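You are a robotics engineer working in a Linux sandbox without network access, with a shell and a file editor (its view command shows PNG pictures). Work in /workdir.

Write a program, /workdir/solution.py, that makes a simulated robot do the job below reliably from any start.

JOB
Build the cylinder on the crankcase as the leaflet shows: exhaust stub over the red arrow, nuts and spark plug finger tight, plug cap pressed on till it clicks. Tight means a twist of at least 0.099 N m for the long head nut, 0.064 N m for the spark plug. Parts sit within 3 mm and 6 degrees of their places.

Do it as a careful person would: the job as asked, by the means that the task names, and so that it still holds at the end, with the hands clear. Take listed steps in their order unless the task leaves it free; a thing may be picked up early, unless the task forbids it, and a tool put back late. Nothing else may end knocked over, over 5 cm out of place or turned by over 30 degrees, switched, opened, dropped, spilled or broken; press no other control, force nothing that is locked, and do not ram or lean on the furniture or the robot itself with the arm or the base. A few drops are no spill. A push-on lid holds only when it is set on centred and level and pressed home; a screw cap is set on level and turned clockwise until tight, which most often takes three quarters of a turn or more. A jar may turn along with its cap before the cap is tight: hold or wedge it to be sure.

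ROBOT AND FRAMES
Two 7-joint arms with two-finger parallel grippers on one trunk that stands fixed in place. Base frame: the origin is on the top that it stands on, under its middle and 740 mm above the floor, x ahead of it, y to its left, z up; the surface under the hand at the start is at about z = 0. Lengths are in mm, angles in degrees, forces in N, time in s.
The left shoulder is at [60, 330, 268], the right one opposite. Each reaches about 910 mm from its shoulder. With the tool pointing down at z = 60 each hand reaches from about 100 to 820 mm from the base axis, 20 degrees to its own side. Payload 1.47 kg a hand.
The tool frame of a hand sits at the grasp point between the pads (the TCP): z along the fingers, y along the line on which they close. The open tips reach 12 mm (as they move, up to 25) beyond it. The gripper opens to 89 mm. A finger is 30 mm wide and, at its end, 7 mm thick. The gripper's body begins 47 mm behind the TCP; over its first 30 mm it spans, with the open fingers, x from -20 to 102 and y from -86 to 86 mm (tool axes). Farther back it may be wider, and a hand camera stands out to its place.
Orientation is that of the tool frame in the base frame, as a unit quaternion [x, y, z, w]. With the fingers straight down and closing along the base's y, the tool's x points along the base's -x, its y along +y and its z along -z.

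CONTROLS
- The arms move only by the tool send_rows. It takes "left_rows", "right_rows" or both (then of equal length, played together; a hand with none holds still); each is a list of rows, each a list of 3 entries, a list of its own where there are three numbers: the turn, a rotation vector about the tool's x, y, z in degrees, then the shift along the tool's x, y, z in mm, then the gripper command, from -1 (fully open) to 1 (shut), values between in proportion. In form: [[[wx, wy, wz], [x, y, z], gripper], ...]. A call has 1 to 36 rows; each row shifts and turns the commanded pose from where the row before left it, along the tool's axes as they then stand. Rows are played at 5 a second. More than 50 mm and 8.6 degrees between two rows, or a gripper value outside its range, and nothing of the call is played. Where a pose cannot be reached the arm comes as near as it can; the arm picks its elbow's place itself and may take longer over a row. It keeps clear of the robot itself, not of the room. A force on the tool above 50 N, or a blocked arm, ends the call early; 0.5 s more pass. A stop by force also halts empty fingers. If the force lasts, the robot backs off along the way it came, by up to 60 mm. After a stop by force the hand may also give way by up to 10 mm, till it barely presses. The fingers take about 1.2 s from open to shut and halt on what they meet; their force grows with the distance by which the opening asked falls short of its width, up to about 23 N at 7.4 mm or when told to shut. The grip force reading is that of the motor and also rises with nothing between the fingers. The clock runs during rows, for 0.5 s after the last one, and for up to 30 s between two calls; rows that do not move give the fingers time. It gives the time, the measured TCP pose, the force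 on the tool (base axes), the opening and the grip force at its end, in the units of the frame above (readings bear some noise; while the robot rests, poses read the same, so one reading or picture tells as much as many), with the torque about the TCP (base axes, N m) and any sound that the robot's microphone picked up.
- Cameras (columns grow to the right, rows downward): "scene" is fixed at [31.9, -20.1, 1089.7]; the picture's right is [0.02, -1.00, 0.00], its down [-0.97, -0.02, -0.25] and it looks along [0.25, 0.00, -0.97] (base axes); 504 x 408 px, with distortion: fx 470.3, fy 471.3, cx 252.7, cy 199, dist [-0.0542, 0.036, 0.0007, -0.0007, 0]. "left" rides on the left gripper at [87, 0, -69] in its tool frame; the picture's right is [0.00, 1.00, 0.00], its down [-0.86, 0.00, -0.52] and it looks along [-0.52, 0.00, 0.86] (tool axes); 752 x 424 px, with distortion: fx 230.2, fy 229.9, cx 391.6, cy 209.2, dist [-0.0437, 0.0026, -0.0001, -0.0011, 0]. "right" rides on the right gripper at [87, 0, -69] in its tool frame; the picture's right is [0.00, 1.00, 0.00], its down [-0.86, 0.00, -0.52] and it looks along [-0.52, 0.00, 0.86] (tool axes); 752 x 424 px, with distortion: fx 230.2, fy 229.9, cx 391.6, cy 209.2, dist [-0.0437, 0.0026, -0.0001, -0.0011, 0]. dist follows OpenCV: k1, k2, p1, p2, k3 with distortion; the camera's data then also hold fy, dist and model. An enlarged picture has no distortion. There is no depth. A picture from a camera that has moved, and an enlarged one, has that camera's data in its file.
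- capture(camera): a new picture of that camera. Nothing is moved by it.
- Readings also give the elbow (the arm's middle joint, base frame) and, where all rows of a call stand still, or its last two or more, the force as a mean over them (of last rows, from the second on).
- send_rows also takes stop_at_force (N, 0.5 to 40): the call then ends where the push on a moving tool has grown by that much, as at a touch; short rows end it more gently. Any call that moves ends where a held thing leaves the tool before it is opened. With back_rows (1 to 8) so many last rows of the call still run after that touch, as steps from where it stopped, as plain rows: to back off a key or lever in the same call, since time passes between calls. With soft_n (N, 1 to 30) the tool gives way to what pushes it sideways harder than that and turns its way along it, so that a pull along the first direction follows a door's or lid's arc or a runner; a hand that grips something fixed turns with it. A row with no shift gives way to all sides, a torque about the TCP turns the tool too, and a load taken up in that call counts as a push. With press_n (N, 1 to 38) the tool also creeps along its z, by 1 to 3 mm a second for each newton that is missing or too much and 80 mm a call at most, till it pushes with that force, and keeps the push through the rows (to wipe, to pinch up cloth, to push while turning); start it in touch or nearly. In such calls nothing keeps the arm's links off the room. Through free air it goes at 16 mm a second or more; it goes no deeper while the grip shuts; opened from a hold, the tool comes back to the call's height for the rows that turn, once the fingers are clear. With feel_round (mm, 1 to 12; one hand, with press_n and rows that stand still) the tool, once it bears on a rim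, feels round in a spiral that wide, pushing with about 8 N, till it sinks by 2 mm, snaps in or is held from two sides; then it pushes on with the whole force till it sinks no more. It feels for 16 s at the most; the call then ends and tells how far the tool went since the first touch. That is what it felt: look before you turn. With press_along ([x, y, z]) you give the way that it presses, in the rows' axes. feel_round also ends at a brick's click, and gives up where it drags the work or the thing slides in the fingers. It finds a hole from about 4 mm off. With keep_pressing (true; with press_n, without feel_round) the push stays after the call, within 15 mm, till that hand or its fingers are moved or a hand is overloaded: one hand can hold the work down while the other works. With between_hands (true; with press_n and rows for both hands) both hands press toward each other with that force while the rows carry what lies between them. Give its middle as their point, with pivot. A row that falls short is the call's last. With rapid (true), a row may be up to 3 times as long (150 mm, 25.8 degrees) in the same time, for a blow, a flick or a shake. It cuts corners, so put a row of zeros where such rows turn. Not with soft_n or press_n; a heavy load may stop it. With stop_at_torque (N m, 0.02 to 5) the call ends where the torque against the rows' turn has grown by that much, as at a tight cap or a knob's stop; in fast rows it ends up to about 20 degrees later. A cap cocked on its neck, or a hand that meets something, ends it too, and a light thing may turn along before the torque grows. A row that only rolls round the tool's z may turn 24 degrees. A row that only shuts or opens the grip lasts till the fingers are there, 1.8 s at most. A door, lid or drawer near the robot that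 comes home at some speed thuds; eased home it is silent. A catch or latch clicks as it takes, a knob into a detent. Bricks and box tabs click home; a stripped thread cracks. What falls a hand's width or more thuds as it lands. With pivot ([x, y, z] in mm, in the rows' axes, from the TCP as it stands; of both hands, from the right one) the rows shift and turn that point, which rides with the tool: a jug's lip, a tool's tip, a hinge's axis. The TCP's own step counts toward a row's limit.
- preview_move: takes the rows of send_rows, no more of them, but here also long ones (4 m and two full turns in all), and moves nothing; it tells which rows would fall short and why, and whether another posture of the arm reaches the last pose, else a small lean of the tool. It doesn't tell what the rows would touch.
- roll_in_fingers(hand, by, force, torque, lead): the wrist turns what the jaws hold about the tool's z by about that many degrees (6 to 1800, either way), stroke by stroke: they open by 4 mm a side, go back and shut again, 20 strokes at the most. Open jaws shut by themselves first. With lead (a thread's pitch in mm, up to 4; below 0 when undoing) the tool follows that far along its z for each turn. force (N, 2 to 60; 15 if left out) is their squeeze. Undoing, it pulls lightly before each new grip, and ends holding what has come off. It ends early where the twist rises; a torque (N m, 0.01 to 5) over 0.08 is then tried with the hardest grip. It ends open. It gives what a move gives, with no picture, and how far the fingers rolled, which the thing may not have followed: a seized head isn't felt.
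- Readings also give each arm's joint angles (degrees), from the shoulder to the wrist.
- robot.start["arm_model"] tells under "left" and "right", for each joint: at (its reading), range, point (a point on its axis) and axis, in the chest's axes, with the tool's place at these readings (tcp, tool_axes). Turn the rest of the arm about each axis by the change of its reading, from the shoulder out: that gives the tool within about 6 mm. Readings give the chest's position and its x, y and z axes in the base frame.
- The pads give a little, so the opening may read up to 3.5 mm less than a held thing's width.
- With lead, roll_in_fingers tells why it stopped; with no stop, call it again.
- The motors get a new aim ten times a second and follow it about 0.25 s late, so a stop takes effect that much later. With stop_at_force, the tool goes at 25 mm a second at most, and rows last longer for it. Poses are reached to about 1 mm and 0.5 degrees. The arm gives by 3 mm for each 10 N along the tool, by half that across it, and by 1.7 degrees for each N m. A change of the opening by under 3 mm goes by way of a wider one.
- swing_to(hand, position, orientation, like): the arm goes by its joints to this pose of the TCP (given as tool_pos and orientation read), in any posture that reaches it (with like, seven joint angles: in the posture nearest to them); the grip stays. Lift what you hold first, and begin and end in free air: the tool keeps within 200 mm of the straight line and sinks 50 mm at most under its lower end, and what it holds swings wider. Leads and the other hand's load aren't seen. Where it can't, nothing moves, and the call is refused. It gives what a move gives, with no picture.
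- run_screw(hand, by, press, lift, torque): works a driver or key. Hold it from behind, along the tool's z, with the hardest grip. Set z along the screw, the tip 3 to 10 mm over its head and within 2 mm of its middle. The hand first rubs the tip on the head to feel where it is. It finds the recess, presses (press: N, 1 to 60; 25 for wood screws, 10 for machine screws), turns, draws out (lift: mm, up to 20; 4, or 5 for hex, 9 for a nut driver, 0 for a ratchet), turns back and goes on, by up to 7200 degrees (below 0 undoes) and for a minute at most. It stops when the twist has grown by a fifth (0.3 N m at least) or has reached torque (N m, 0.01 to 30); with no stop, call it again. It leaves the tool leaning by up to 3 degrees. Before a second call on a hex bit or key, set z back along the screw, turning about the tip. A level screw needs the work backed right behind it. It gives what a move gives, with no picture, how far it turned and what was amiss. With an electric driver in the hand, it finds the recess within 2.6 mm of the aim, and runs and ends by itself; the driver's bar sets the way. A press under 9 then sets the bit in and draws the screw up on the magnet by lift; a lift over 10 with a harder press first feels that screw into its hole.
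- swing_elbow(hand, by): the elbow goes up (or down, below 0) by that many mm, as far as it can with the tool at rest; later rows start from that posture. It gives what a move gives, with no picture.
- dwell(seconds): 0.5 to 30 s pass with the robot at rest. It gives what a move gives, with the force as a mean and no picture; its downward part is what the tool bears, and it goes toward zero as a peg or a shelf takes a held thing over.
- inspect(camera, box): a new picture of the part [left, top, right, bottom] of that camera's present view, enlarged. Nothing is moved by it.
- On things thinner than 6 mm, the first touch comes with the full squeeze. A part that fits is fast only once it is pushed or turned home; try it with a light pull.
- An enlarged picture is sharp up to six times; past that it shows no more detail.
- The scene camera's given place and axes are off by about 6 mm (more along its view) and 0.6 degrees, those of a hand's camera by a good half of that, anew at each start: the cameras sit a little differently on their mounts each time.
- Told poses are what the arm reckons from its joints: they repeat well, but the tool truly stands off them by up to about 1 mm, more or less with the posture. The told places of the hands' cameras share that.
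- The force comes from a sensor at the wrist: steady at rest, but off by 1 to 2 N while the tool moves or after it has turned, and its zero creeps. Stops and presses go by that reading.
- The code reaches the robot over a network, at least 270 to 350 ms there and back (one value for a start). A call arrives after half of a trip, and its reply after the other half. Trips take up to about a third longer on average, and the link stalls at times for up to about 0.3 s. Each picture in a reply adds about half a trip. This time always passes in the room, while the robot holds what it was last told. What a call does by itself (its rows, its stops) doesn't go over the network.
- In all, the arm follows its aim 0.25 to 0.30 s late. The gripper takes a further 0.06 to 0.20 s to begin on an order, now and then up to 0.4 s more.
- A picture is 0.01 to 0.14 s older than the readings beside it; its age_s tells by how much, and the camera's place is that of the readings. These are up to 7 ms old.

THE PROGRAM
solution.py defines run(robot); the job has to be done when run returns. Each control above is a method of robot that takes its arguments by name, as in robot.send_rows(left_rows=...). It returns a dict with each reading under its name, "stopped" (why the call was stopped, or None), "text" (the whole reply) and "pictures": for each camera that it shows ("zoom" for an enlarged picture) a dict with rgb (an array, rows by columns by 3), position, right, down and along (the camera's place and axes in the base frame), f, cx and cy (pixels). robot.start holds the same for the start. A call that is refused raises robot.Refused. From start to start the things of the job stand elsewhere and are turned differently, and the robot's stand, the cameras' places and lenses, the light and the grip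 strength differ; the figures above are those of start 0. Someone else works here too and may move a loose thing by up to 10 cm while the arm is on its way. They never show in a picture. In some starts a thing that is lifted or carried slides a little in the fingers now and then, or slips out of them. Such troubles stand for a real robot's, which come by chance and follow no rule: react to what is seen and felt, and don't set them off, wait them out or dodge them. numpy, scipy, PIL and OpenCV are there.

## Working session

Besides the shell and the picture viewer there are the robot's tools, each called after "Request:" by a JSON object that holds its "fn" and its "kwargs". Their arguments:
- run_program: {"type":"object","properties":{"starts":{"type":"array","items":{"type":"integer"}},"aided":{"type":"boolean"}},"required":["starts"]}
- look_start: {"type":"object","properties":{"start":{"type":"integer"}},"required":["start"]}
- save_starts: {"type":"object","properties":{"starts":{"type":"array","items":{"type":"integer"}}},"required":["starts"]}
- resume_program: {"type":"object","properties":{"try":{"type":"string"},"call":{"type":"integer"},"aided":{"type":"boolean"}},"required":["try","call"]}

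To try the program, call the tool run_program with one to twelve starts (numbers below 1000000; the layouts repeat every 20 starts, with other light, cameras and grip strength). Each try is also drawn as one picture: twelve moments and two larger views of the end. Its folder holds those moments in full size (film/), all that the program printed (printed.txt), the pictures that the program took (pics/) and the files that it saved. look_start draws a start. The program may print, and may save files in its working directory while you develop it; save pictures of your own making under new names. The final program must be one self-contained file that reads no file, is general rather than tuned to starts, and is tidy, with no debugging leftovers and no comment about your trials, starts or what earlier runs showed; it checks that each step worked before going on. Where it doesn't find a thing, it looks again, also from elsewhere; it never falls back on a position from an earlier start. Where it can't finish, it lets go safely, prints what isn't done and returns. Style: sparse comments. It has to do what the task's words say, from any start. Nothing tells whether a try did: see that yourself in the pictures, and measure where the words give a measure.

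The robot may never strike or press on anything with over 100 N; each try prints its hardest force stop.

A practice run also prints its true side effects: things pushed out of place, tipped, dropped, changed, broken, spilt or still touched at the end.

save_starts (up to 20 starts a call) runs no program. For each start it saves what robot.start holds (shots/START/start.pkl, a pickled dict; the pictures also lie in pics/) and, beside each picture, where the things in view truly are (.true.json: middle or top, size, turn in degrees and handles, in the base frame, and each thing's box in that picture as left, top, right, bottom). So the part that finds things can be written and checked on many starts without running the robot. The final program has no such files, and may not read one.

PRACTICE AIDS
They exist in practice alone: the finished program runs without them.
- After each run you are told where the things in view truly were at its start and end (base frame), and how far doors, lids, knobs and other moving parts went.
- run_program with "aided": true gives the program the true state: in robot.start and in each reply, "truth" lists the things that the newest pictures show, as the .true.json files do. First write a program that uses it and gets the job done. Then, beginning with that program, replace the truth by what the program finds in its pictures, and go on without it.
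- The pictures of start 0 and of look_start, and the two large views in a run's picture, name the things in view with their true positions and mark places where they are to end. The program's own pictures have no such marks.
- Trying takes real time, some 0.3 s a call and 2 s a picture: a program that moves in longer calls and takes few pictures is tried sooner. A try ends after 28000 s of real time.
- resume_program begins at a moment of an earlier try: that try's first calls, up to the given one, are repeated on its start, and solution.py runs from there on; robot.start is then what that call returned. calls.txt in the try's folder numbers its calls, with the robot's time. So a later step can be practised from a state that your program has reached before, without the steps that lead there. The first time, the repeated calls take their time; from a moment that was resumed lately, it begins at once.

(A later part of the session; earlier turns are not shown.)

Request:
{"fn": "run_program", "kwargs": {"starts": [36], "aided": true}}

```text
start 36: the program ran to its end; ended at 72 s after 39 calls; force stops 0; side effects: none; picture: runs/012_start36/film.png
truly, at the start (base frame, mm): green base gasket middle [233.0, 295.0, 18.0], turned -90.0 degrees; black cylinder barrel middle [279.0, 140.0, 43.0], turned 10.0 degrees; copper head gasket middle [360.0, 295.0, 18.0], turned -90.0 degrees; cylinder head middle [123.0, 155.0, 18.0], turned -19.0 degrees; hollow dowel middle [112.0, -264.0, 7.0], turned -139.0 degrees; hollow dowel middle [171.0, -334.0, 17.0], turned -108.0 degrees; head washer middle [210.0, -140.0, 18.0], turned -90.0 degrees; head washer middle [210.0, -195.0, 18.0], turned -90.0 degrees; head washer middle [210.0, -250.0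, 18.0], turned -90.0 degrees; head washer middle [210.0, -305.0, 18.0], turned -90.0 degrees; long head nut middle [413.0, -344.0, 20.0], turned -100.0 degrees; long head nut middle [261.0, -358.0, 20.0], turned 162.0 degrees; long head nut middle [411.0, -174.0, 20.0], turned 110.0 degrees; long head nut middle [258.0, -191.0, 20.0], turned 88.0 degrees; spark plug middle [388.0, -111.0, 42.0], turned -83.0 degrees; red plug cap middle [456.0, -21.0, 21.0], turned 155.0 degrees
truly, at the end (base frame, mm): green base gasket middle [233.0, 295.0, 18.0], turned -90.0 degrees; black cylinder barrel middle [279.0, 140.0, 43.0], turned 10.0 degrees; copper head gasket middle [360.0, 295.0, 18.0], turned -90.0 degrees; cylinder head middle [123.0, 155.0, 18.0], turned -19.0 degrees; hollow dowel middle [171.0, -334.0, 17.0], turned -108.0 degrees; head washer middle [210.0, -140.0, 18.0], turned -90.0 degrees; head washer middle [210.0, -195.0, 18.0], turned -90.0 degrees; head washer middle [210.0, -250.0, 18.0], turned -90.0 degrees; head washer middle [210.0, -305.0, 18.0], turned -90.0 degrees; long head nut middle [413.0, -344.0, 20.0], turned -100.0 degrees; long head nut middle [261.0, -358.0, 20.0], turned 162.0 degrees; long head nut middle [411.0, -174.0, 20.0], turned 110.0 degrees; long head nut middle [258.0, -191.0, 20.0], turned 88.0 degrees; spark plug middle [388.0, -111.0, 42.0], turned -83.0 degrees; red plug cap middle [456.0, -21.0, 21.0], turned 155.0 degrees; brown shorts middle [316.0, 616.0, 38.0], its own corners (two of the hem, then the upper outer ends) [[326.0, 662.0, 5.0], [196.0, 653.0, 5.0], [198.0, 548.0, 10.0], [346.0, 523.0, 6.0]], the middle of its top edge [240.0, 596.0, 5.0], 18% lying open
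The cylinder is built.
```

```bash
cd /workdir; d=$(ls -d runs/* | tail -1); cut -c1-200 $d/out.txt; cat $d/printed.txt
```

```text
[4 8s] crankcase [253.9   1.2   0. ] y-0 t0.0 0.64 2.0s
[10 27s] calibrate miss 0.44
[10 27s] cal left [3.9 1.2 4.9] y0 t0.5 [250.1  -8.3   0. ] y-0 t0.0
[12 30s] leaflet [468.7  31.7   0. ] y1 t0.0
[13 30s]  rec base gasket v6 [232.  300.   10.7] 1.0 [233.3 297.8  17. ] y-0 t0.0 TRUE d[-0.3 -2.8  0.5] y0 t0 0.4s
[14 30s]  rec head gasket v7 [358.  298.   10.7] 0.99 [360.1 297.1  17. ] y-0 t0.0 TRUE d[-0.1 -2.1  0.5] y0 t0 0.5s
[15 30s]  rec barrel v8 [270.  144.   56.2] 0.74 [278.1 150.9  10. ] y100 t0.0 TRUE d[-0.5 -3.   0. ] y100 t0 0.5s
[16 30s]  rec head v9 [134.  152.   26.8] 0.79 [123.7 158.5   5.3] y71 t6.3 TRUE d[ 0.7 -3.5  0.8] y71 t7 1.0s
[17 30s]  rec plug cap v10 [452.   -4.   48.9] 0.63 [429.  -19.7   6.2] y89 t65.8 az-1 TRUE d[ 1.6 -0.9  3.4] y-115 t65 0.9s
[18 30s]  rec washer v11 [ 88.  -30.   11.1] 0.0 None  0.1s
[19 30s]  rec spark plug v12 [ 388.  -100.    54.8] 0.63 [ 386.3 -107.4   10. ] y8 t0.0 TRUE d[ 1.7 -3.6 -0. ] y7 t0 1.6s
[19 30s]  rec dowel v10 [460.   -2.   19.8] 0.72 [455.8 -11.9   5.4] y92 t91.2 az2 TRUE d[-350.8 -252.3    1.7] y-49 t0 0.2s
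[20 30s]  rec dowel v13 [432.  478.   19.8] 0.04 [435.1 494.2  -0. ] y0 t0.0 TRUE d[-323.1 -758.2    0. ] y-49 t0 0.2s
[20 30s]  rec dowel v13 [390.  474.   19.8] 0.09 [376.5 480.4   5.4] y89 t89.9 az-1 TRUE d[-271.5 -744.3    1.6] y-49 t0 0.2s
[20 30s]  rec dowel v13 [402.  474.   19.8] 0.08 [391.4 480.3   5.4] y89 t90.1 az-1 TRUE d[-286.4 -744.2    1.6] y-49 t0 0.1s
[20 30s]  rec dowel v13 [418.  474.   19.8] 0.07 [402.6 480.2   5.4] y90 t89.9 az-0 TRUE d[-297.6 -744.1    1.6] y-49 t0 0.1s
[20 30s] scan v5 missing [('dowel', 1), ('washer', 4), ('nut', 4)] 6.6s
[30 64s] calibrate miss 0.43
[30 64s] cal right [-0.9 -2.3 -2. ] y-0 t0.3 [250.3 -10.9   0. ] y0 t0.0
[32 67s] leaflet [468.8  28.7   0. ] y2 t0.0
[33 67s]  rec nut v19 [ 416. -344.   24.] 0.76 [ 414.5 -344.    10. ] y-8 t0.0 TRUE d[-1.5  0.   0. ] y-10 t0 0.2s
[34 67s]  rec nut v20 [ 258. -192.   24.] 0.76 [ 258.9 -192.5   10. ] y-4 t0.0 TRUE d[-0.9  1.5  0. ] y178 t0 0.2s
[35 67s]  rec nut v21 [ 410. -174.   24.] 0.55 [ 411.2 -174.6   10. ] y22 t0.0 TRUE d[-0.2  0.6  0. ] y-160 t0 0.3s
[36 67s]  rec nut v22 [ 264. -358.   24.] 0.73 [ 262.9 -358.9   10. ] y13 t0.0 TRUE d[-1.9  0.9  0. ] y-108 t0 0.2s
[36 67s]  rec washer v20 [ 206.  -136.    11.1] 1.0 [ 210.5 -141.9   17. ] y0 t0.0 TRUE d[-0.5  1.9  0.2] y0 t0 0.0s
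[36 67s]  rec washer v20 [ 206.  -192.    11.1] 1.0 [ 210.9 -196.8   17. ] y0 t0.0 TRUE d[-0.9  1.8  0.2] y0 t0 0.0s
[36 67s]  rec washer v20 [ 206.  -248.    11.1] 1.0 [ 211.3 -251.7   17. ] y0 t0.0 TRUE d[-1.3  1.7  0.2] y0 t0 0.1s
[36 67s]  rec washer v20 [ 206.  -304.    11.1] 1.0 [ 211.7 -306.6   17. ] y-0 t0.0 TRUE d[-1.7  1.6  0.2] y0 t0 0.0s
[37 67s]  rec dowel v23 [ 128.  -264.    19.8] 0.83 [ 114.  -266.2   -0. ] y-0 t0.0 TRUE d[-2.   2.2  0. ] y-49 t0 0.1s
[37 67s] scan v18 missing [] 1.3s
[39 67s] end real 99
The cylinder is built.
```

```bash
cd /workdir && wc -l src/*.py dev/*.py && ls runs
```

```text
   229 src/10_geom.py
    70 src/20_models.py
   230 src/30_vision.py
   212 src/40_arm.py
   111 src/50_parts.py
   120 src/60_scene.py
   149 src/70_plan.py
   389 src/80_job.py
   101 dev/base0.py
     7 dev/build.py
    78 dev/debug.py
    18 dev/e1.py
    12 dev/e2.py
    38 dev/e3.py
    47 dev/exp.py
    26 dev/lib.py
    15 dev/m.py
    13 dev/mont.py
    13 dev/only_survey.py
     1 dev/state4.py
    28 dev/t1.py
    14 dev/t2.py
    24 dev/t3.py
    31 dev/t4.py
    23 dev/t5.py
    12 dev/t6.py
    18 dev/truth.py
    10 dev/v.py
  2039 total
002_start1
003_start0
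004_start0
005_start0
006_start16
006_start17
006_start7
006_start9
007_start0
008_start0
009_start4
010_start4
011_start4
012_start36
```

```bash
cd /workdir && cat src/10_geom.py src/20_models.py
```

```text
"""Builds the cylinder on the crankcase with two arms and their hand cameras."""
from collections import namedtuple
from functools import cached_property, lru_cache

import cv2
import numpy as np
from scipy.optimize import least_squares
from scipy.spatial.transform import Rotation

X, Y, Z = np.eye(3)


# Geometry. A pose is a 4 x 4 matrix; lengths are in mm, angles in degrees.

def unit(v):
    v = np.asarray(v, float)
    return v / np.maximum(np.linalg.norm(v, axis=-1, keepdims=True), 1e-9)


def norm(v):
    return float(np.linalg.norm(v))


def wrap(angle, period=360):
    return (angle + period / 2) % period - period / 2


def ramp(value, none, full):
    return np.clip((value - none) / (full - none), 0, 1)


def best_of(found):
    return max(found, key=lambda pair: pair[0])


def pose(place=(0, 0, 0), turn=(0, 0, 0)):
    T = np.eye(4)
    T[:3, :3] = Rotation.from_rotvec(np.radians(turn)).as_matrix()
    T[:3, 3] = place
    return T


def spin(axis, angle):
    return pose(turn=axis * angle)


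def placed(T, place):
    T = T.copy()
    T[:3, 3] = place
    return T


def shifted(T, by):
    return placed(T, T[:3, 3] + by)


def apply(T, points):
    return np.asarray(points, float) @ T[:3, :3].T + T[:3, 3]


def inv(T):
    return np.linalg.inv(T)


def turn_of(T):
    return Rotation.from_matrix(T[:3, :3]).as_rotvec(degrees=True)


def heading(v):
    return float(np.degrees(np.arctan2(v[1], v[0])))


def angle_between(a, b):
    return float(np.degrees(np.arccos(np.clip(unit(a) @ unit(b), -1, 1))))


def tilt_of(T):
    return angle_between(T[:3, 2], Z)


def pointed(T, axis=Z):
    """T, turned the shortest way until its z lies along the axis."""
    return placed(spin(unit(np.cross(T[:3, 2], axis)), angle_between(T[:3, 2], axis)) @ T, T[:3, 3])


def apart(A, B):
    return norm((A - B)[:3, 3]), norm(turn_of(inv(A) @ B))


def between(A, B, share):
    return placed(A @ pose(turn=turn_of(inv(A) @ B) * share), A[:3, 3] + (B - A)[:3, 3] * share)


def stepped(poses, step, turn):
    way = [poses[0]]
    for A, B in zip(poses, poses[1:]):
        count = int(max(np.divide(apart(A, B), (step, turn)))) + 1
        way += [between(A, B, (k + 1) / count) for k in range(count)]
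    return way


def hand_down(place, facing, lean=0):
    """Tool pose with the camera on the side given by facing; lean lifts that side."""
    return pose(place) @ spin(Z, facing) @ spin(X, 180) @ spin(Y, lean)


def ring(radius, sides=32):
    a = np.arange(sides) * 2 * np.pi / sides
    return radius * np.c_[np.cos(a), np.sin(a)]


def lattice(*lines):
    return np.stack(np.meshgrid(*lines, indexing='ij'), -1).astype(float)


def oblong(hx, hy, corner=0):
    a = np.radians(np.linspace(0, 90, 6 if corner else 1))
    return np.vstack([np.c_[sx * (hx - corner) + corner * np.cos(a + k * np.pi / 2),
                            sy * (hy - corner) + corner * np.sin(a + k * np.pi / 2)]
                      for k, (sx, sy) in enumerate(((1, 1), (-1, 1), (-1, -1), (1, -1)))])


class Shape:
    """Convex solids, and edges as rows of (start, end, normal, other normal)."""

    def __init__(self, solids=(), edges=np.zeros((0, 4, 3)), sharp=np.zeros(0, bool)):
        self.solids, self.edges, self.sharp = list(solids), edges, sharp
        self.samples = {}

    def __add__(self, other):
        return Shape(self.solids + other.solids, np.vstack([self.edges, other.edges]),
                     np.r_[self.sharp, other.sharp])

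    def at(self, T):
        R = T[:3, :3].T
        solids = [(apply(T, corners), normals @ R, offsets + normals @ R @ T[:3, 3])
                  for corners, normals, offsets in self.solids]
        edges = self.edges @ R
        edges[:, :2] += T[:3, 3]
        return Shape(solids, edges, self.sharp)

    def copies(self, places):
        return sum((self.at(pose([x, y, 0])) for x, y in places), Shape())

    def plain(self):
        return Shape(self.solids)

    def corners(self):
        return np.vstack([solid[0] for solid in self.solids])

    def hides(self, points, eye):
        hidden = np.zeros(len(points), bool)
        rays = unit(eye - points)
        length = np.linalg.norm(eye - points, axis=1)
        for _, normals, offsets in self.solids:
            slope = rays @ normals.T + 1e-9
            t = (offsets - 0.08 - points @ normals.T) / slope
            enter = np.where(slope < 0, t, 0).max(1).clip(0)
            hidden |= enter < np.minimum(np.where(slope > 0, t, 1e9).min(1), length)
        return hidden

    @cached_property
    def bounds(self):
        return np.array([[corners.min(0), corners.max(0)] for corners, _, _ in self.solids]).reshape(-1, 2, 3)

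    def clearance(self, points, enough=15.0):
        low, high = self.bounds[:, 0] - enough, self.bounds[:, 1] + enough
        for k in np.flatnonzero(((low < points.max(0)) & (high > points.min(0))).all(1)):
            near = points[((points > low[k]) & (points < high[k])).all(1)]
            if len(near):
                _, normals, offsets = self.solids[k]
                enough = min(enough, (near @ normals.T - offsets).max(1).min())
        return enough

    def tops(self, places):
        tops = np.zeros(len(places))
        for top, (_, normals, offsets) in zip(self.bounds[:, 1, 2], self.solids):
            inside = (np.c_[places, np.full(len(places), top - 0.01)] @ normals.T <= offsets).all(1)
            tops[inside] = np.maximum(tops[inside], top)
        return tops

    def outline(self, eye, step):
        """Points and tangents of the edges that show from eye."""
        if step not in self.samples:
            along = self.edges[:, 1] - self.edges[:, 0]
            ends = np.r_[0, np.cumsum(np.linalg.norm(along, axis=1))]
            s = np.arange(step / 2, ends[-1], step)
            k = np.searchsorted(ends, s) - 1
            tangents = unit(along)[k]
            self.samples[step] = k, self.edges[k, 0] + tangents * (s - ends[k])[:, None], tangents
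        k, points, tangents = self.samples[step]
        front = np.einsum('ijk,ik->ij', self.edges[:, 2:], eye - self.edges[:, 0]) > 0
        shows = np.where(self.sharp, front.any(1), front[:, 0] != front[:, 1])[k]
        shows[shows] = ~self.hides(points[shows], eye)
        return points[shows], tangents[shows]


def prism(section, low, high, taper=1.0, rim=True):
    n = len(section)
    a, b = np.c_[section, np.full(n, low)], np.c_[section * taper, np.full(n, high)]
    a2, b2 = np.roll(a, -1, 0), np.roll(b, -1, 0)
    side, up = unit(np.cross(a2 - a, b - a)), np.tile(Z, (n, 1))
    edges = np.vstack([np.stack([a, a2, side, -up], 1), np.stack([b, b2, side, up], 1),
                       np.stack([a, b, side, np.roll(side, 1, 0)], 1)])
    solid = np.vstack([a, b]), np.vstack([side, Z, -Z]), np.r_[(side * a).sum(1), high, -low]
    return Shape([solid], edges, np.repeat([rim, rim, n <= 6], n))


def box(x0, x1, y0, y1, z0, z1):
    return prism(np.array([[x1, y1], [x0, y1], [x0, y0], [x1, y0]], float), z0, z1)


def lathe(*profile):
    """A turned part from (height, radius) pairs; only its steps count as sharp."""
    shape = Shape()
    for k, ((z0, r0), (z1, r1)) in enumerate(zip(profile, profile[1:])):
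        if z1 > z0:
            piece = prism(ring(r0), z0, z1, r1 / r0)
            piece.sharp[:32] = k == 0 or profile[k - 1][0] == z0
            piece.sharp[32:64] = k + 2 == len(profile) or profile[k + 2][0] == z1
            shape += piece
    return shape


def drawn(loop, height, normal=Z, closed=True):
    a = np.c_[loop, np.full(len(loop), height)]
    n = np.tile(normal, (len(a), 1))
    edges = np.stack([a, np.roll(a, -1, 0), n, n], 1)[:len(a) - (not closed)]
    return Shape((), edges, np.ones(len(edges), bool))


# The things of the job. The crankcase's frame lies on the table, its arrow pointing along -x.

STUDS = np.array([[-29, 29], [29, -29], [29, 29], [-29, -29]], float)
BOARD_TOP, PLATE_TOP, DECK, STUD_TOP = 10.0, 20.0, 72.0, 176.0
ARROW = np.array([[-57, 15], [-70, 0], [-57, -15]], float)

PLATE = prism(oblong(72, 70), BOARD_TOP, PLATE_TOP) + drawn(ARROW, PLATE_TOP + 0.3)
STUD = lathe((DECK, 4), (STUD_TOP - 1.5, 4), (STUD_TOP, 2.6)) + prism(ring(4.1), 159.9, 160.1)
CASTING = (STUD.copies(STUDS)
           + prism(oblong(55, 46), PLATE_TOP, 30).plain()
           + prism(oblong(50, 40), 30, 64, np.array([0.8, 1])).plain()
           + box(-14, 14, -64, 64, 26, 52).plain()
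           + prism(oblong(40, 40, 11), 64, DECK).plain() + drawn(oblong(40, 40, 11), DECK)
           + drawn(ring(23), DECK) + drawn(ring(6.2), DECK).copies(STUDS[:2])
           + lathe((DECK, 20), (103, 20), (107, 17)))
CRANKCASE = PLATE + CASTING
BOARD = (box(-88, 180, -390, 390, 0, BOARD_TOP)
         + box(-15, 15, -3.8, 3.8, 0, 17).copies([(-40, -130 - 55 * k) for k in range(4)])
         + box(-32, 32, -2.5, 2.5, 0, 17).copies(lattice([-17, 110], [288, 322]).reshape(-1, 2)))
HOLDERS = (box(81, 111, -261, -231, 0, 23) + prism(ring(3.5, 8), 0, 16).copies([(95, -133), (95, -187)])
           + prism(ring(6, 8), 0, 21).copies([(95, -310)]))
LEAFLET = prism(np.array([[-2.0, 0], [200, 0], [149, 265], [-2, 5]]), -210, 210).at(spin(X, 90))
TABLE = box(-300, 1000, -1000, 1000, -100, 0)
ROBOT = (box(-40, 76, -29, 29, 78, 104) + prism(ring(53, 12), 0, 80) + box(-75, 10, -18, 18, 100, 900)
         + (prism(ring(68, 16), 0, 14) + prism(ring(54, 16), 0, 200)
            + prism(ring(145, 16), 200, 340)).copies([(60, 330), (60, -330)]))


def eared_ring():
    a = np.radians(np.linspace(-90, 90, 13))
    b = np.radians(np.linspace(16.9, 73.1, 8))
    quarter = np.vstack([np.c_[41 + 9 * np.cos(a), 9 * np.sin(a)], 31 * np.c_[np.cos(b), np.sin(b)]])
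    return np.vstack([quarter @ spin(Z, -45 - 90 * k)[:2, :2] for k in range(4)])


def bore(radius, low, high):
    return drawn(ring(radius), high) + drawn(ring(radius), low, -Z)


def head_fins():
    half = Shape()
    for y, x0, x1 in ((4, 18, 42.5), (-4, 18, 42.5), (11.7, 15.3, 42.5), (-11.7, 15.3, 42.5),
                      (20, -21, 21), (27.4, -19, 19), (35, -20, 20), (42, -26.5, 26.5)):
        half += box(x0, x1, y - 1, y + 1, 11.7, 23).plain()
        half += drawn(oblong((x1 - x0) / 2, 1) + [(x0 + x1) / 2, y], 23)
    return half + half.at(spin(Z, 180))


DOWEL = lathe((0.1, 5.2), (13.9, 5.2)) + bore(4.4, 0, 14)
WASHER = lathe((0, 8), (1.6, 8)).plain() + bore(8, 0, 1.6) + bore(4.3, 0, 1.6)
NUT = prism(ring(7.2, 6), 0.1, 19.9) + bore(3.7, 0, 20)
PLUG = (lathe((0, 6.7), (11, 6.7), (11, 9.9), (13, 9.9), (13.1, 9.2), (16.8, 9.2))
        + prism(ring(11.9, 6), 16.8, 25.4)
        + lathe((25.4, 9.6), (27.8, 9.4), (27.8, 6), (54, 5.9), (54, 2.4), (58, 2.4), (60, 3.15), (64, 2.2)))
CAP = (lathe((0, 10.4), (11.9, 10.4), (12.3, 9.5), (12.3, 9.5), (39.6, 9.5), (41.5, 10.3), (47.4, 9.5),
             (50.5, 6.5), (50.5, 6.5), (55.6, 6.5)) + drawn(ring(3.4), 55.6))
BASE_GASKET = (prism(oblong(40, 40, 11), 0, 1).plain() + drawn(oblong(40, 40, 11), 1)
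               + drawn(ring(23), 1) + drawn(ring(6.2), 1).copies(STUDS))
HEAD_GASKET = ((prism(ring(31), 0, 1) + prism(ring(9), 0, 1).copies(STUDS)).plain()
               + drawn(eared_ring(), 1) + drawn(ring(20.8), 1) + drawn(ring(4.7), 1).copies(STUDS))
STUB = lathe((42, 14), (52, 14), (52, 16), (60, 16)) + drawn(ring(10.8), 60)
STUB = STUB.at(pose([0, 0, 25.4], -90 * Y))
FINS = ((prism(oblong(40, 40, 12.5), 0, 42, 45 / 40) + prism(oblong(45, 45, 14), 42, 66)).plain()
        + drawn(oblong(44.8, 44.8, 14), 66) + drawn(ring(20.3), 66) + drawn(ring(27), 66)
        + (drawn(ring(5.9), 66) + drawn(ring(8.1), 66)).copies(STUDS))
BARREL = FINS + STUB
HEAD = (prism(oblong(43.7, 43.7, 13.7), 0, 11.7) + drawn(ring(7.5), 11.7) + head_fins()
        + (prism(ring(9.8), 11.7, 24) + drawn(ring(4.5), 24)).copies(STUDS))
```

```bash
cd /workdir && cat src/30_vision.py
```

```text
# Pictures, and fitting shapes to their edges.

class View:
    def __init__(self, picture, mount, cover, balance):
        self.rgb, self.balance = picture['rgb'].astype(np.float32), balance
        self.f, self.centre = picture['f'], np.array([picture['cx'], picture['cy']])
        self.told = camera_pose(picture)
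        self.camera = self.told @ mount
        self.cover = cover
        self.soft = cv2.GaussianBlur(np.sqrt(self.rgb + 12) * 20, (0, 0), 0.9)
        self.fields = {}

    @property
    def eye(self):
        return self.camera[:3, 3]

    def project(self, points):
        local = (points - self.eye) @ self.camera[:3, :3]
        return self.f * local[..., :2] / np.maximum(local[..., 2:], 1) + self.centre

    def ray(self, pixels):
        flat = (np.asarray(pixels, float) - self.centre) / self.f
        return unit(flat @ self.camera[:3, :2].T + self.camera[:3, 2])

    def on_level(self, pixels, height):
        ray = self.ray(pixels)
        return self.eye + ray * (height - self.eye[2]) / np.minimum(ray[..., 2:], -0.01)

    def scale(self, point):
        return self.f / max((point - self.eye) @ self.camera[:3, 2], 1)

    def holds(self, pixels, margin=4):
        return ((pixels > margin) & (pixels < np.array(self.rgb.shape[1::-1]) - margin)).all(-1)

    @cached_property
    def cues(self):
        r, g, b = cv2.GaussianBlur(np.float32(self.rgb * self.balance + 3), (0, 0), 0.8).transpose(2, 0, 1)
        around = cv2.medianBlur(np.uint8(b.clip(0, 255)), 61) + np.float32(1)
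        return {'red': ramp(g / r, 0.6, 0.45) * ramp(b / g, 0.6, 0.75) * ramp(r, 25, 45),
                'copper': ramp(g / r, 0.68, 0.6) * ramp(b / g, 0.78, 0.68) * ramp(r, 60, 100),
                'brass': (ramp((b - 1.5 * g) / r, -0.755, -0.855) * ramp(g / r, 1.1, 1.0)
                          * ramp(b / g, 0.85, 0.7) * ramp(r, 25, 45)),
                'green': ramp(g / r, 1.1, 1.25) * ramp(g, 20, 35),
                'dark': ramp(np.maximum(r, g), 62, 40),
                'pale': ramp(b / r, 0.65, 0.8) * ramp(g / r, 1.25, 1.1) * ramp(b / around, 1.15, 1.5),
                'paper': b / 255}

    def mask(self, shape, margin=0):
        mask = np.zeros(self.rgb.shape[:2], np.uint8)
        for corners, _, _ in shape.solids:
            if ((corners - self.eye) @ self.camera[:3, 2]).min() > 5:
                cv2.fillConvexPoly(mask, cv2.convexHull(np.int32(self.project(corners).round())), 1)
        return cv2.dilate(mask, np.ones((2 * int(margin) + 1,) * 2, np.uint8)) > 0

    def spots(self, cue, size, height, known):
        """Places at that height where a patch of the cue stands alone, the clearest first."""
        grid = lattice(np.arange(0, 680, 2), np.arange(-640, 640, 2), [height])[:, :, 0]
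        pixels = self.project(grid)
        plan = sample(self.cues[cue] * ~self.mask(known + self.cover, 3), pixels) * self.holds(pixels)
        sigma = size / 6
        response = cv2.GaussianBlur(plan, (0, 0), sigma) - 1.8 * cv2.GaussianBlur(plan, (0, 0), 2.5 * sigma)
        window = np.ones((2 * int(2 * sigma) + 1,) * 2)
        peaks = (response == cv2.dilate(response, window)) & (response > 0.015)
        return grid[peaks][np.argsort(-response[peaks])]

    def field(self, blur):
        """Edge directions as doubled angles, of even strength, spread over blur pixels."""
        blur = max(1, round(blur))
        if blur not in self.fields:
            gy, gx = np.gradient(self.soft, axis=(0, 1))
            xx, yy, xy = (gx * gx).sum(2), (gy * gy).sum(2), (gx * gy).sum(2)
            field = np.dstack([xx - yy, 2 * xy]) / (xx + yy + 30)[..., None]
            self.fields[blur] = cv2.GaussianBlur(field, (0, 0), blur)
        return self.fields[blur]

    def outline(self, shape, T):
        step = 2.0 ** round(np.log2(5 / self.scale(T[:3, 3])))
        points, tangents = shape.outline(apply(inv(T), self.eye), step)
        points, tangents = apply(T, points), tangents @ T[:3, :3].T
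        shows = self.holds(self.project(points))
        shows[shows] = ~self.cover.hides(points[shows], self.eye)
        points, tangents = points[shows], tangents[shows]
        pixels = self.project(points)
        along = unit(self.project(points + 0.1 * tangents) - pixels)
        return points, pixels, along, along[:, ::-1] * [1, -1], shows.sum() / max(len(shows), 1)

    def edge_offsets(self, pixels, along, across, reach):
        """For each pixel, the way across to the likeliest edge, and whether there is one."""
        s = np.arange(-reach - 2, reach + 3)
        grid = pixels[:, None] + across[:, None] * s[:, None]
        strip = sum(sample(self.soft, grid + along[:, None] * t) for t in (-2, -1, 0, 1, 2)) / 5
        slope = np.linalg.norm(strip[:, 2:] - strip[:, :-2], axis=2) / 2
        before, here, after = slope[:, :-2], slope[:, 1:-1], slope[:, 2:]
        peak = (here >= before) & (here > after) & (here > 2.5)
        merit = peak * here / (here + 10) * np.exp(-(s[2:-2] / reach) ** 2)
        best = np.arange(len(pixels)), merit.argmax(1)
        bend = np.minimum(before + after - 2 * here, -1e-6)[best]
        return s[2:-2][best[1]] + np.clip((before - after)[best] / (2 * bend), -1, 1), peak[best]


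def camera_pose(picture):
    T = pose(picture['position'])
    axes = np.array([picture['right'], picture['down'], picture['along']]).T
    T[:3, :3] = Rotation.from_matrix(axes).as_matrix()
    return T


def white_balance(rgb):
    r, g, b = rgb.transpose(2, 0, 1)
    wood = (b < 0.75 * r) & (b > 0.45 * g) & (g > 0.65 * r) & (g < r)
    return np.array([150, 118, 78]) / np.median(rgb[wood], 0) if wood.any() else np.ones(3)


def sample(image, pixels):
    return cv2.remap(image, pixels.astype(np.float32), None, cv2.INTER_LINEAR,
                     borderMode=cv2.BORDER_REPLICATE)


FLAT = (50, 50, 0.001, 0.001, 0.001, 30)
UPRIGHT = (50, 50, 50, 0.001, 0.001, 30)
FREE = (50, 50, 50, 30, 30, 30)


def refine(view, shape, T, slack=FLAT, reach=2.5, axes=np.eye(3), prior=None):
    """Fits the pose to edges within reach; slack is its freedom along and about the axes."""
    prior = T if prior is None else prior
    stiffness = np.kron(np.eye(2), axes.T) / np.array(slack)[:, None]
    widest = max(3, reach * view.scale(T[:3, 3]))
    for width in np.r_[np.geomspace(widest, 3, 6), 3]:
        points, pixels, along, across, _ = view.outline(shape, T)
        if len(points) < 10:
            break
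        offsets, found = view.edge_offsets(pixels, along, across, int(width))
        edge = pixels + across * offsets[:, None]
        plane = unit(np.cross(view.ray(edge), view.ray(edge + along)))
        plane *= view.f / np.linalg.norm(points - view.eye, axis=1)[:, None]
        local = apply(inv(T), points)
        for spread in (width, width / 2, width / 4):
            points = apply(T, local)
            miss = ((points - view.eye) * plane).sum(1)
            weight = found / np.sqrt(1 + (miss / spread) ** 2) / (1 + width / 2)
            J = np.c_[plane, np.radians(np.cross(points - T[:3, 3], plane))]
            drift = np.r_[(T - prior)[:3, 3], turn_of(T @ inv(prior))]
            step = -np.linalg.lstsq(np.vstack([J * weight[:, None], stiffness]),
                                    np.r_[miss * weight, stiffness @ drift], rcond=None)[0]
            T = placed(pose(turn=step[3:]) @ T, T[:3, 3] + step[:3])
    return T


def match(view, shape, T):
    """The share of the shape's edges that the picture bears out."""
    points, pixels, along, across, shown = view.outline(shape, T)
    if len(points) < 15:
        return 0.0
    offsets, found = view.edge_offsets(pixels, along, across, 4)
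    c, s = sample(view.field(1), pixels[None])[0].T
    aligned = c * (across[:, 0] ** 2 - across[:, 1] ** 2) + 2 * s * across.prod(1) > 0.7 * np.hypot(c, s)
    close = np.abs(offsets) < 1.0 + 0.08 * view.scale(T[:3, 3])
    return float((found & close & aligned).mean() * min(1, shown / 0.3))


def sweep(view, shape, T, span, step, axes=(X, Y)):
    """The best place for the shape on a grid round T, with its score."""
    points, _, _, across, shown = view.outline(shape, T)
    if len(points) < 10:
        return 0.0, T
    keep = np.unique(np.linspace(0, len(points) - 1, 250).astype(int))
    points, across = points[keep], across[keep]
    line = np.arange(-int(span / step), int(span / step) + 1) * step
    moves = (line[:, None, None] * axes[0] + line[None, :, None] * axes[1]).reshape(-1, 3)
    field = view.field(0.6 * step * view.scale(T[:3, 3]))
    values = sample(field, view.project(points + moves[:, None]))
    doubled = np.c_[across[:, 0] ** 2 - across[:, 1] ** 2, 2 * across.prod(1)]
    score = (values * doubled).sum(2).mean(1) * min(1, shown / 0.3)
    return float(score.max()), shifted(T, moves[score.argmax()])


def locate(view, shape, guesses, span, step, slack=FLAT, tries=3):
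    swept = sorted((sweep(view, shape, T, span, step) for T in guesses), key=lambda found: -found[0])
    fits = [refine(view, shape, T, slack, 1.5 * step) for _, T in swept[:tries]]
    return best_of((match(view, shape, T), T) for T in fits)


def crossing(views, points):
    """Where the views' lines of sight to their points meet."""
    rays = [unit(point - view.eye) for view, point in zip(views, points)]
    across = [np.eye(3) - np.outer(ray, ray) for ray in rays]
    return np.linalg.solve(sum(across), sum(A @ view.eye for A, view in zip(across, views)))


def find_leaflet(views, case):
    """The pose of the middle of the leaflet's lower edge, from its pale margin."""
    slope = np.array([0.5, 0, 0.866])
    rim = [(y * Y, slope) for y in range(-200, 201, 10)]
    rim += [(side * 210 * Y + up * slope, -side * Y) for side in (1, -1) for up in range(4, 50, 5)]
    inside, outside = (np.array([7 * Z + point + way * inward for point, inward in rim]) for way in (3, -4))

    def contrast(T):
        total = 0
        for view in views:
            pixels = view.project(apply(T, [inside, outside]))
            paper, table = sample(view.cues['paper'], pixels)
            total += np.clip(paper - table, -0.2, 0.2) @ view.holds(pixels).all(0)
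        return total

    T = pose(case[:3, 3] + 230 * X)
    for lines in ((range(-110, 120, 4), [0], range(-12, 13, 2)), ([0], range(-250, 251, 4), [0]),
                  (range(-4, 5, 2), range(-6, 7, 3), np.arange(-1.5, 2, 0.5))):
        tries = [T @ pose([x, y, 0], Z * yaw) for x, y, yaw in lattice(*lines).reshape(-1, 3)]
        T = max(tries, key=contrast)
    return T


def calibrate(views, fits):
    """The camera's seat on its mount and the crankcase's pose that make the views agree."""
    marks = np.vstack([np.c_[STUDS, np.full(4, STUD_TOP)], np.c_[2 * STUDS, np.full(4, PLATE_TOP)]])
    seen = [apply(inv(view.camera) @ T, marks) for view, T in zip(views, fits)]

    def unpack(x):
        return pose(x[:3], x[3:6]), pose([x[6], x[7], 0], Z * x[8])

    def misses(x):
        mount, case = unpack(x)
        gaps = [apply(view.told @ mount, local) - apply(case, marks) for view, local in zip(views, seen)]
        return np.r_[np.ravel(gaps), x[:3] / 8, x[3:6]]

    result = least_squares(misses, np.r_[np.zeros(6), fits[0][:2, 3], heading(fits[0][:3, 0])])
    return *unpack(result.x), np.abs(result.fun[:-6]).max()
```

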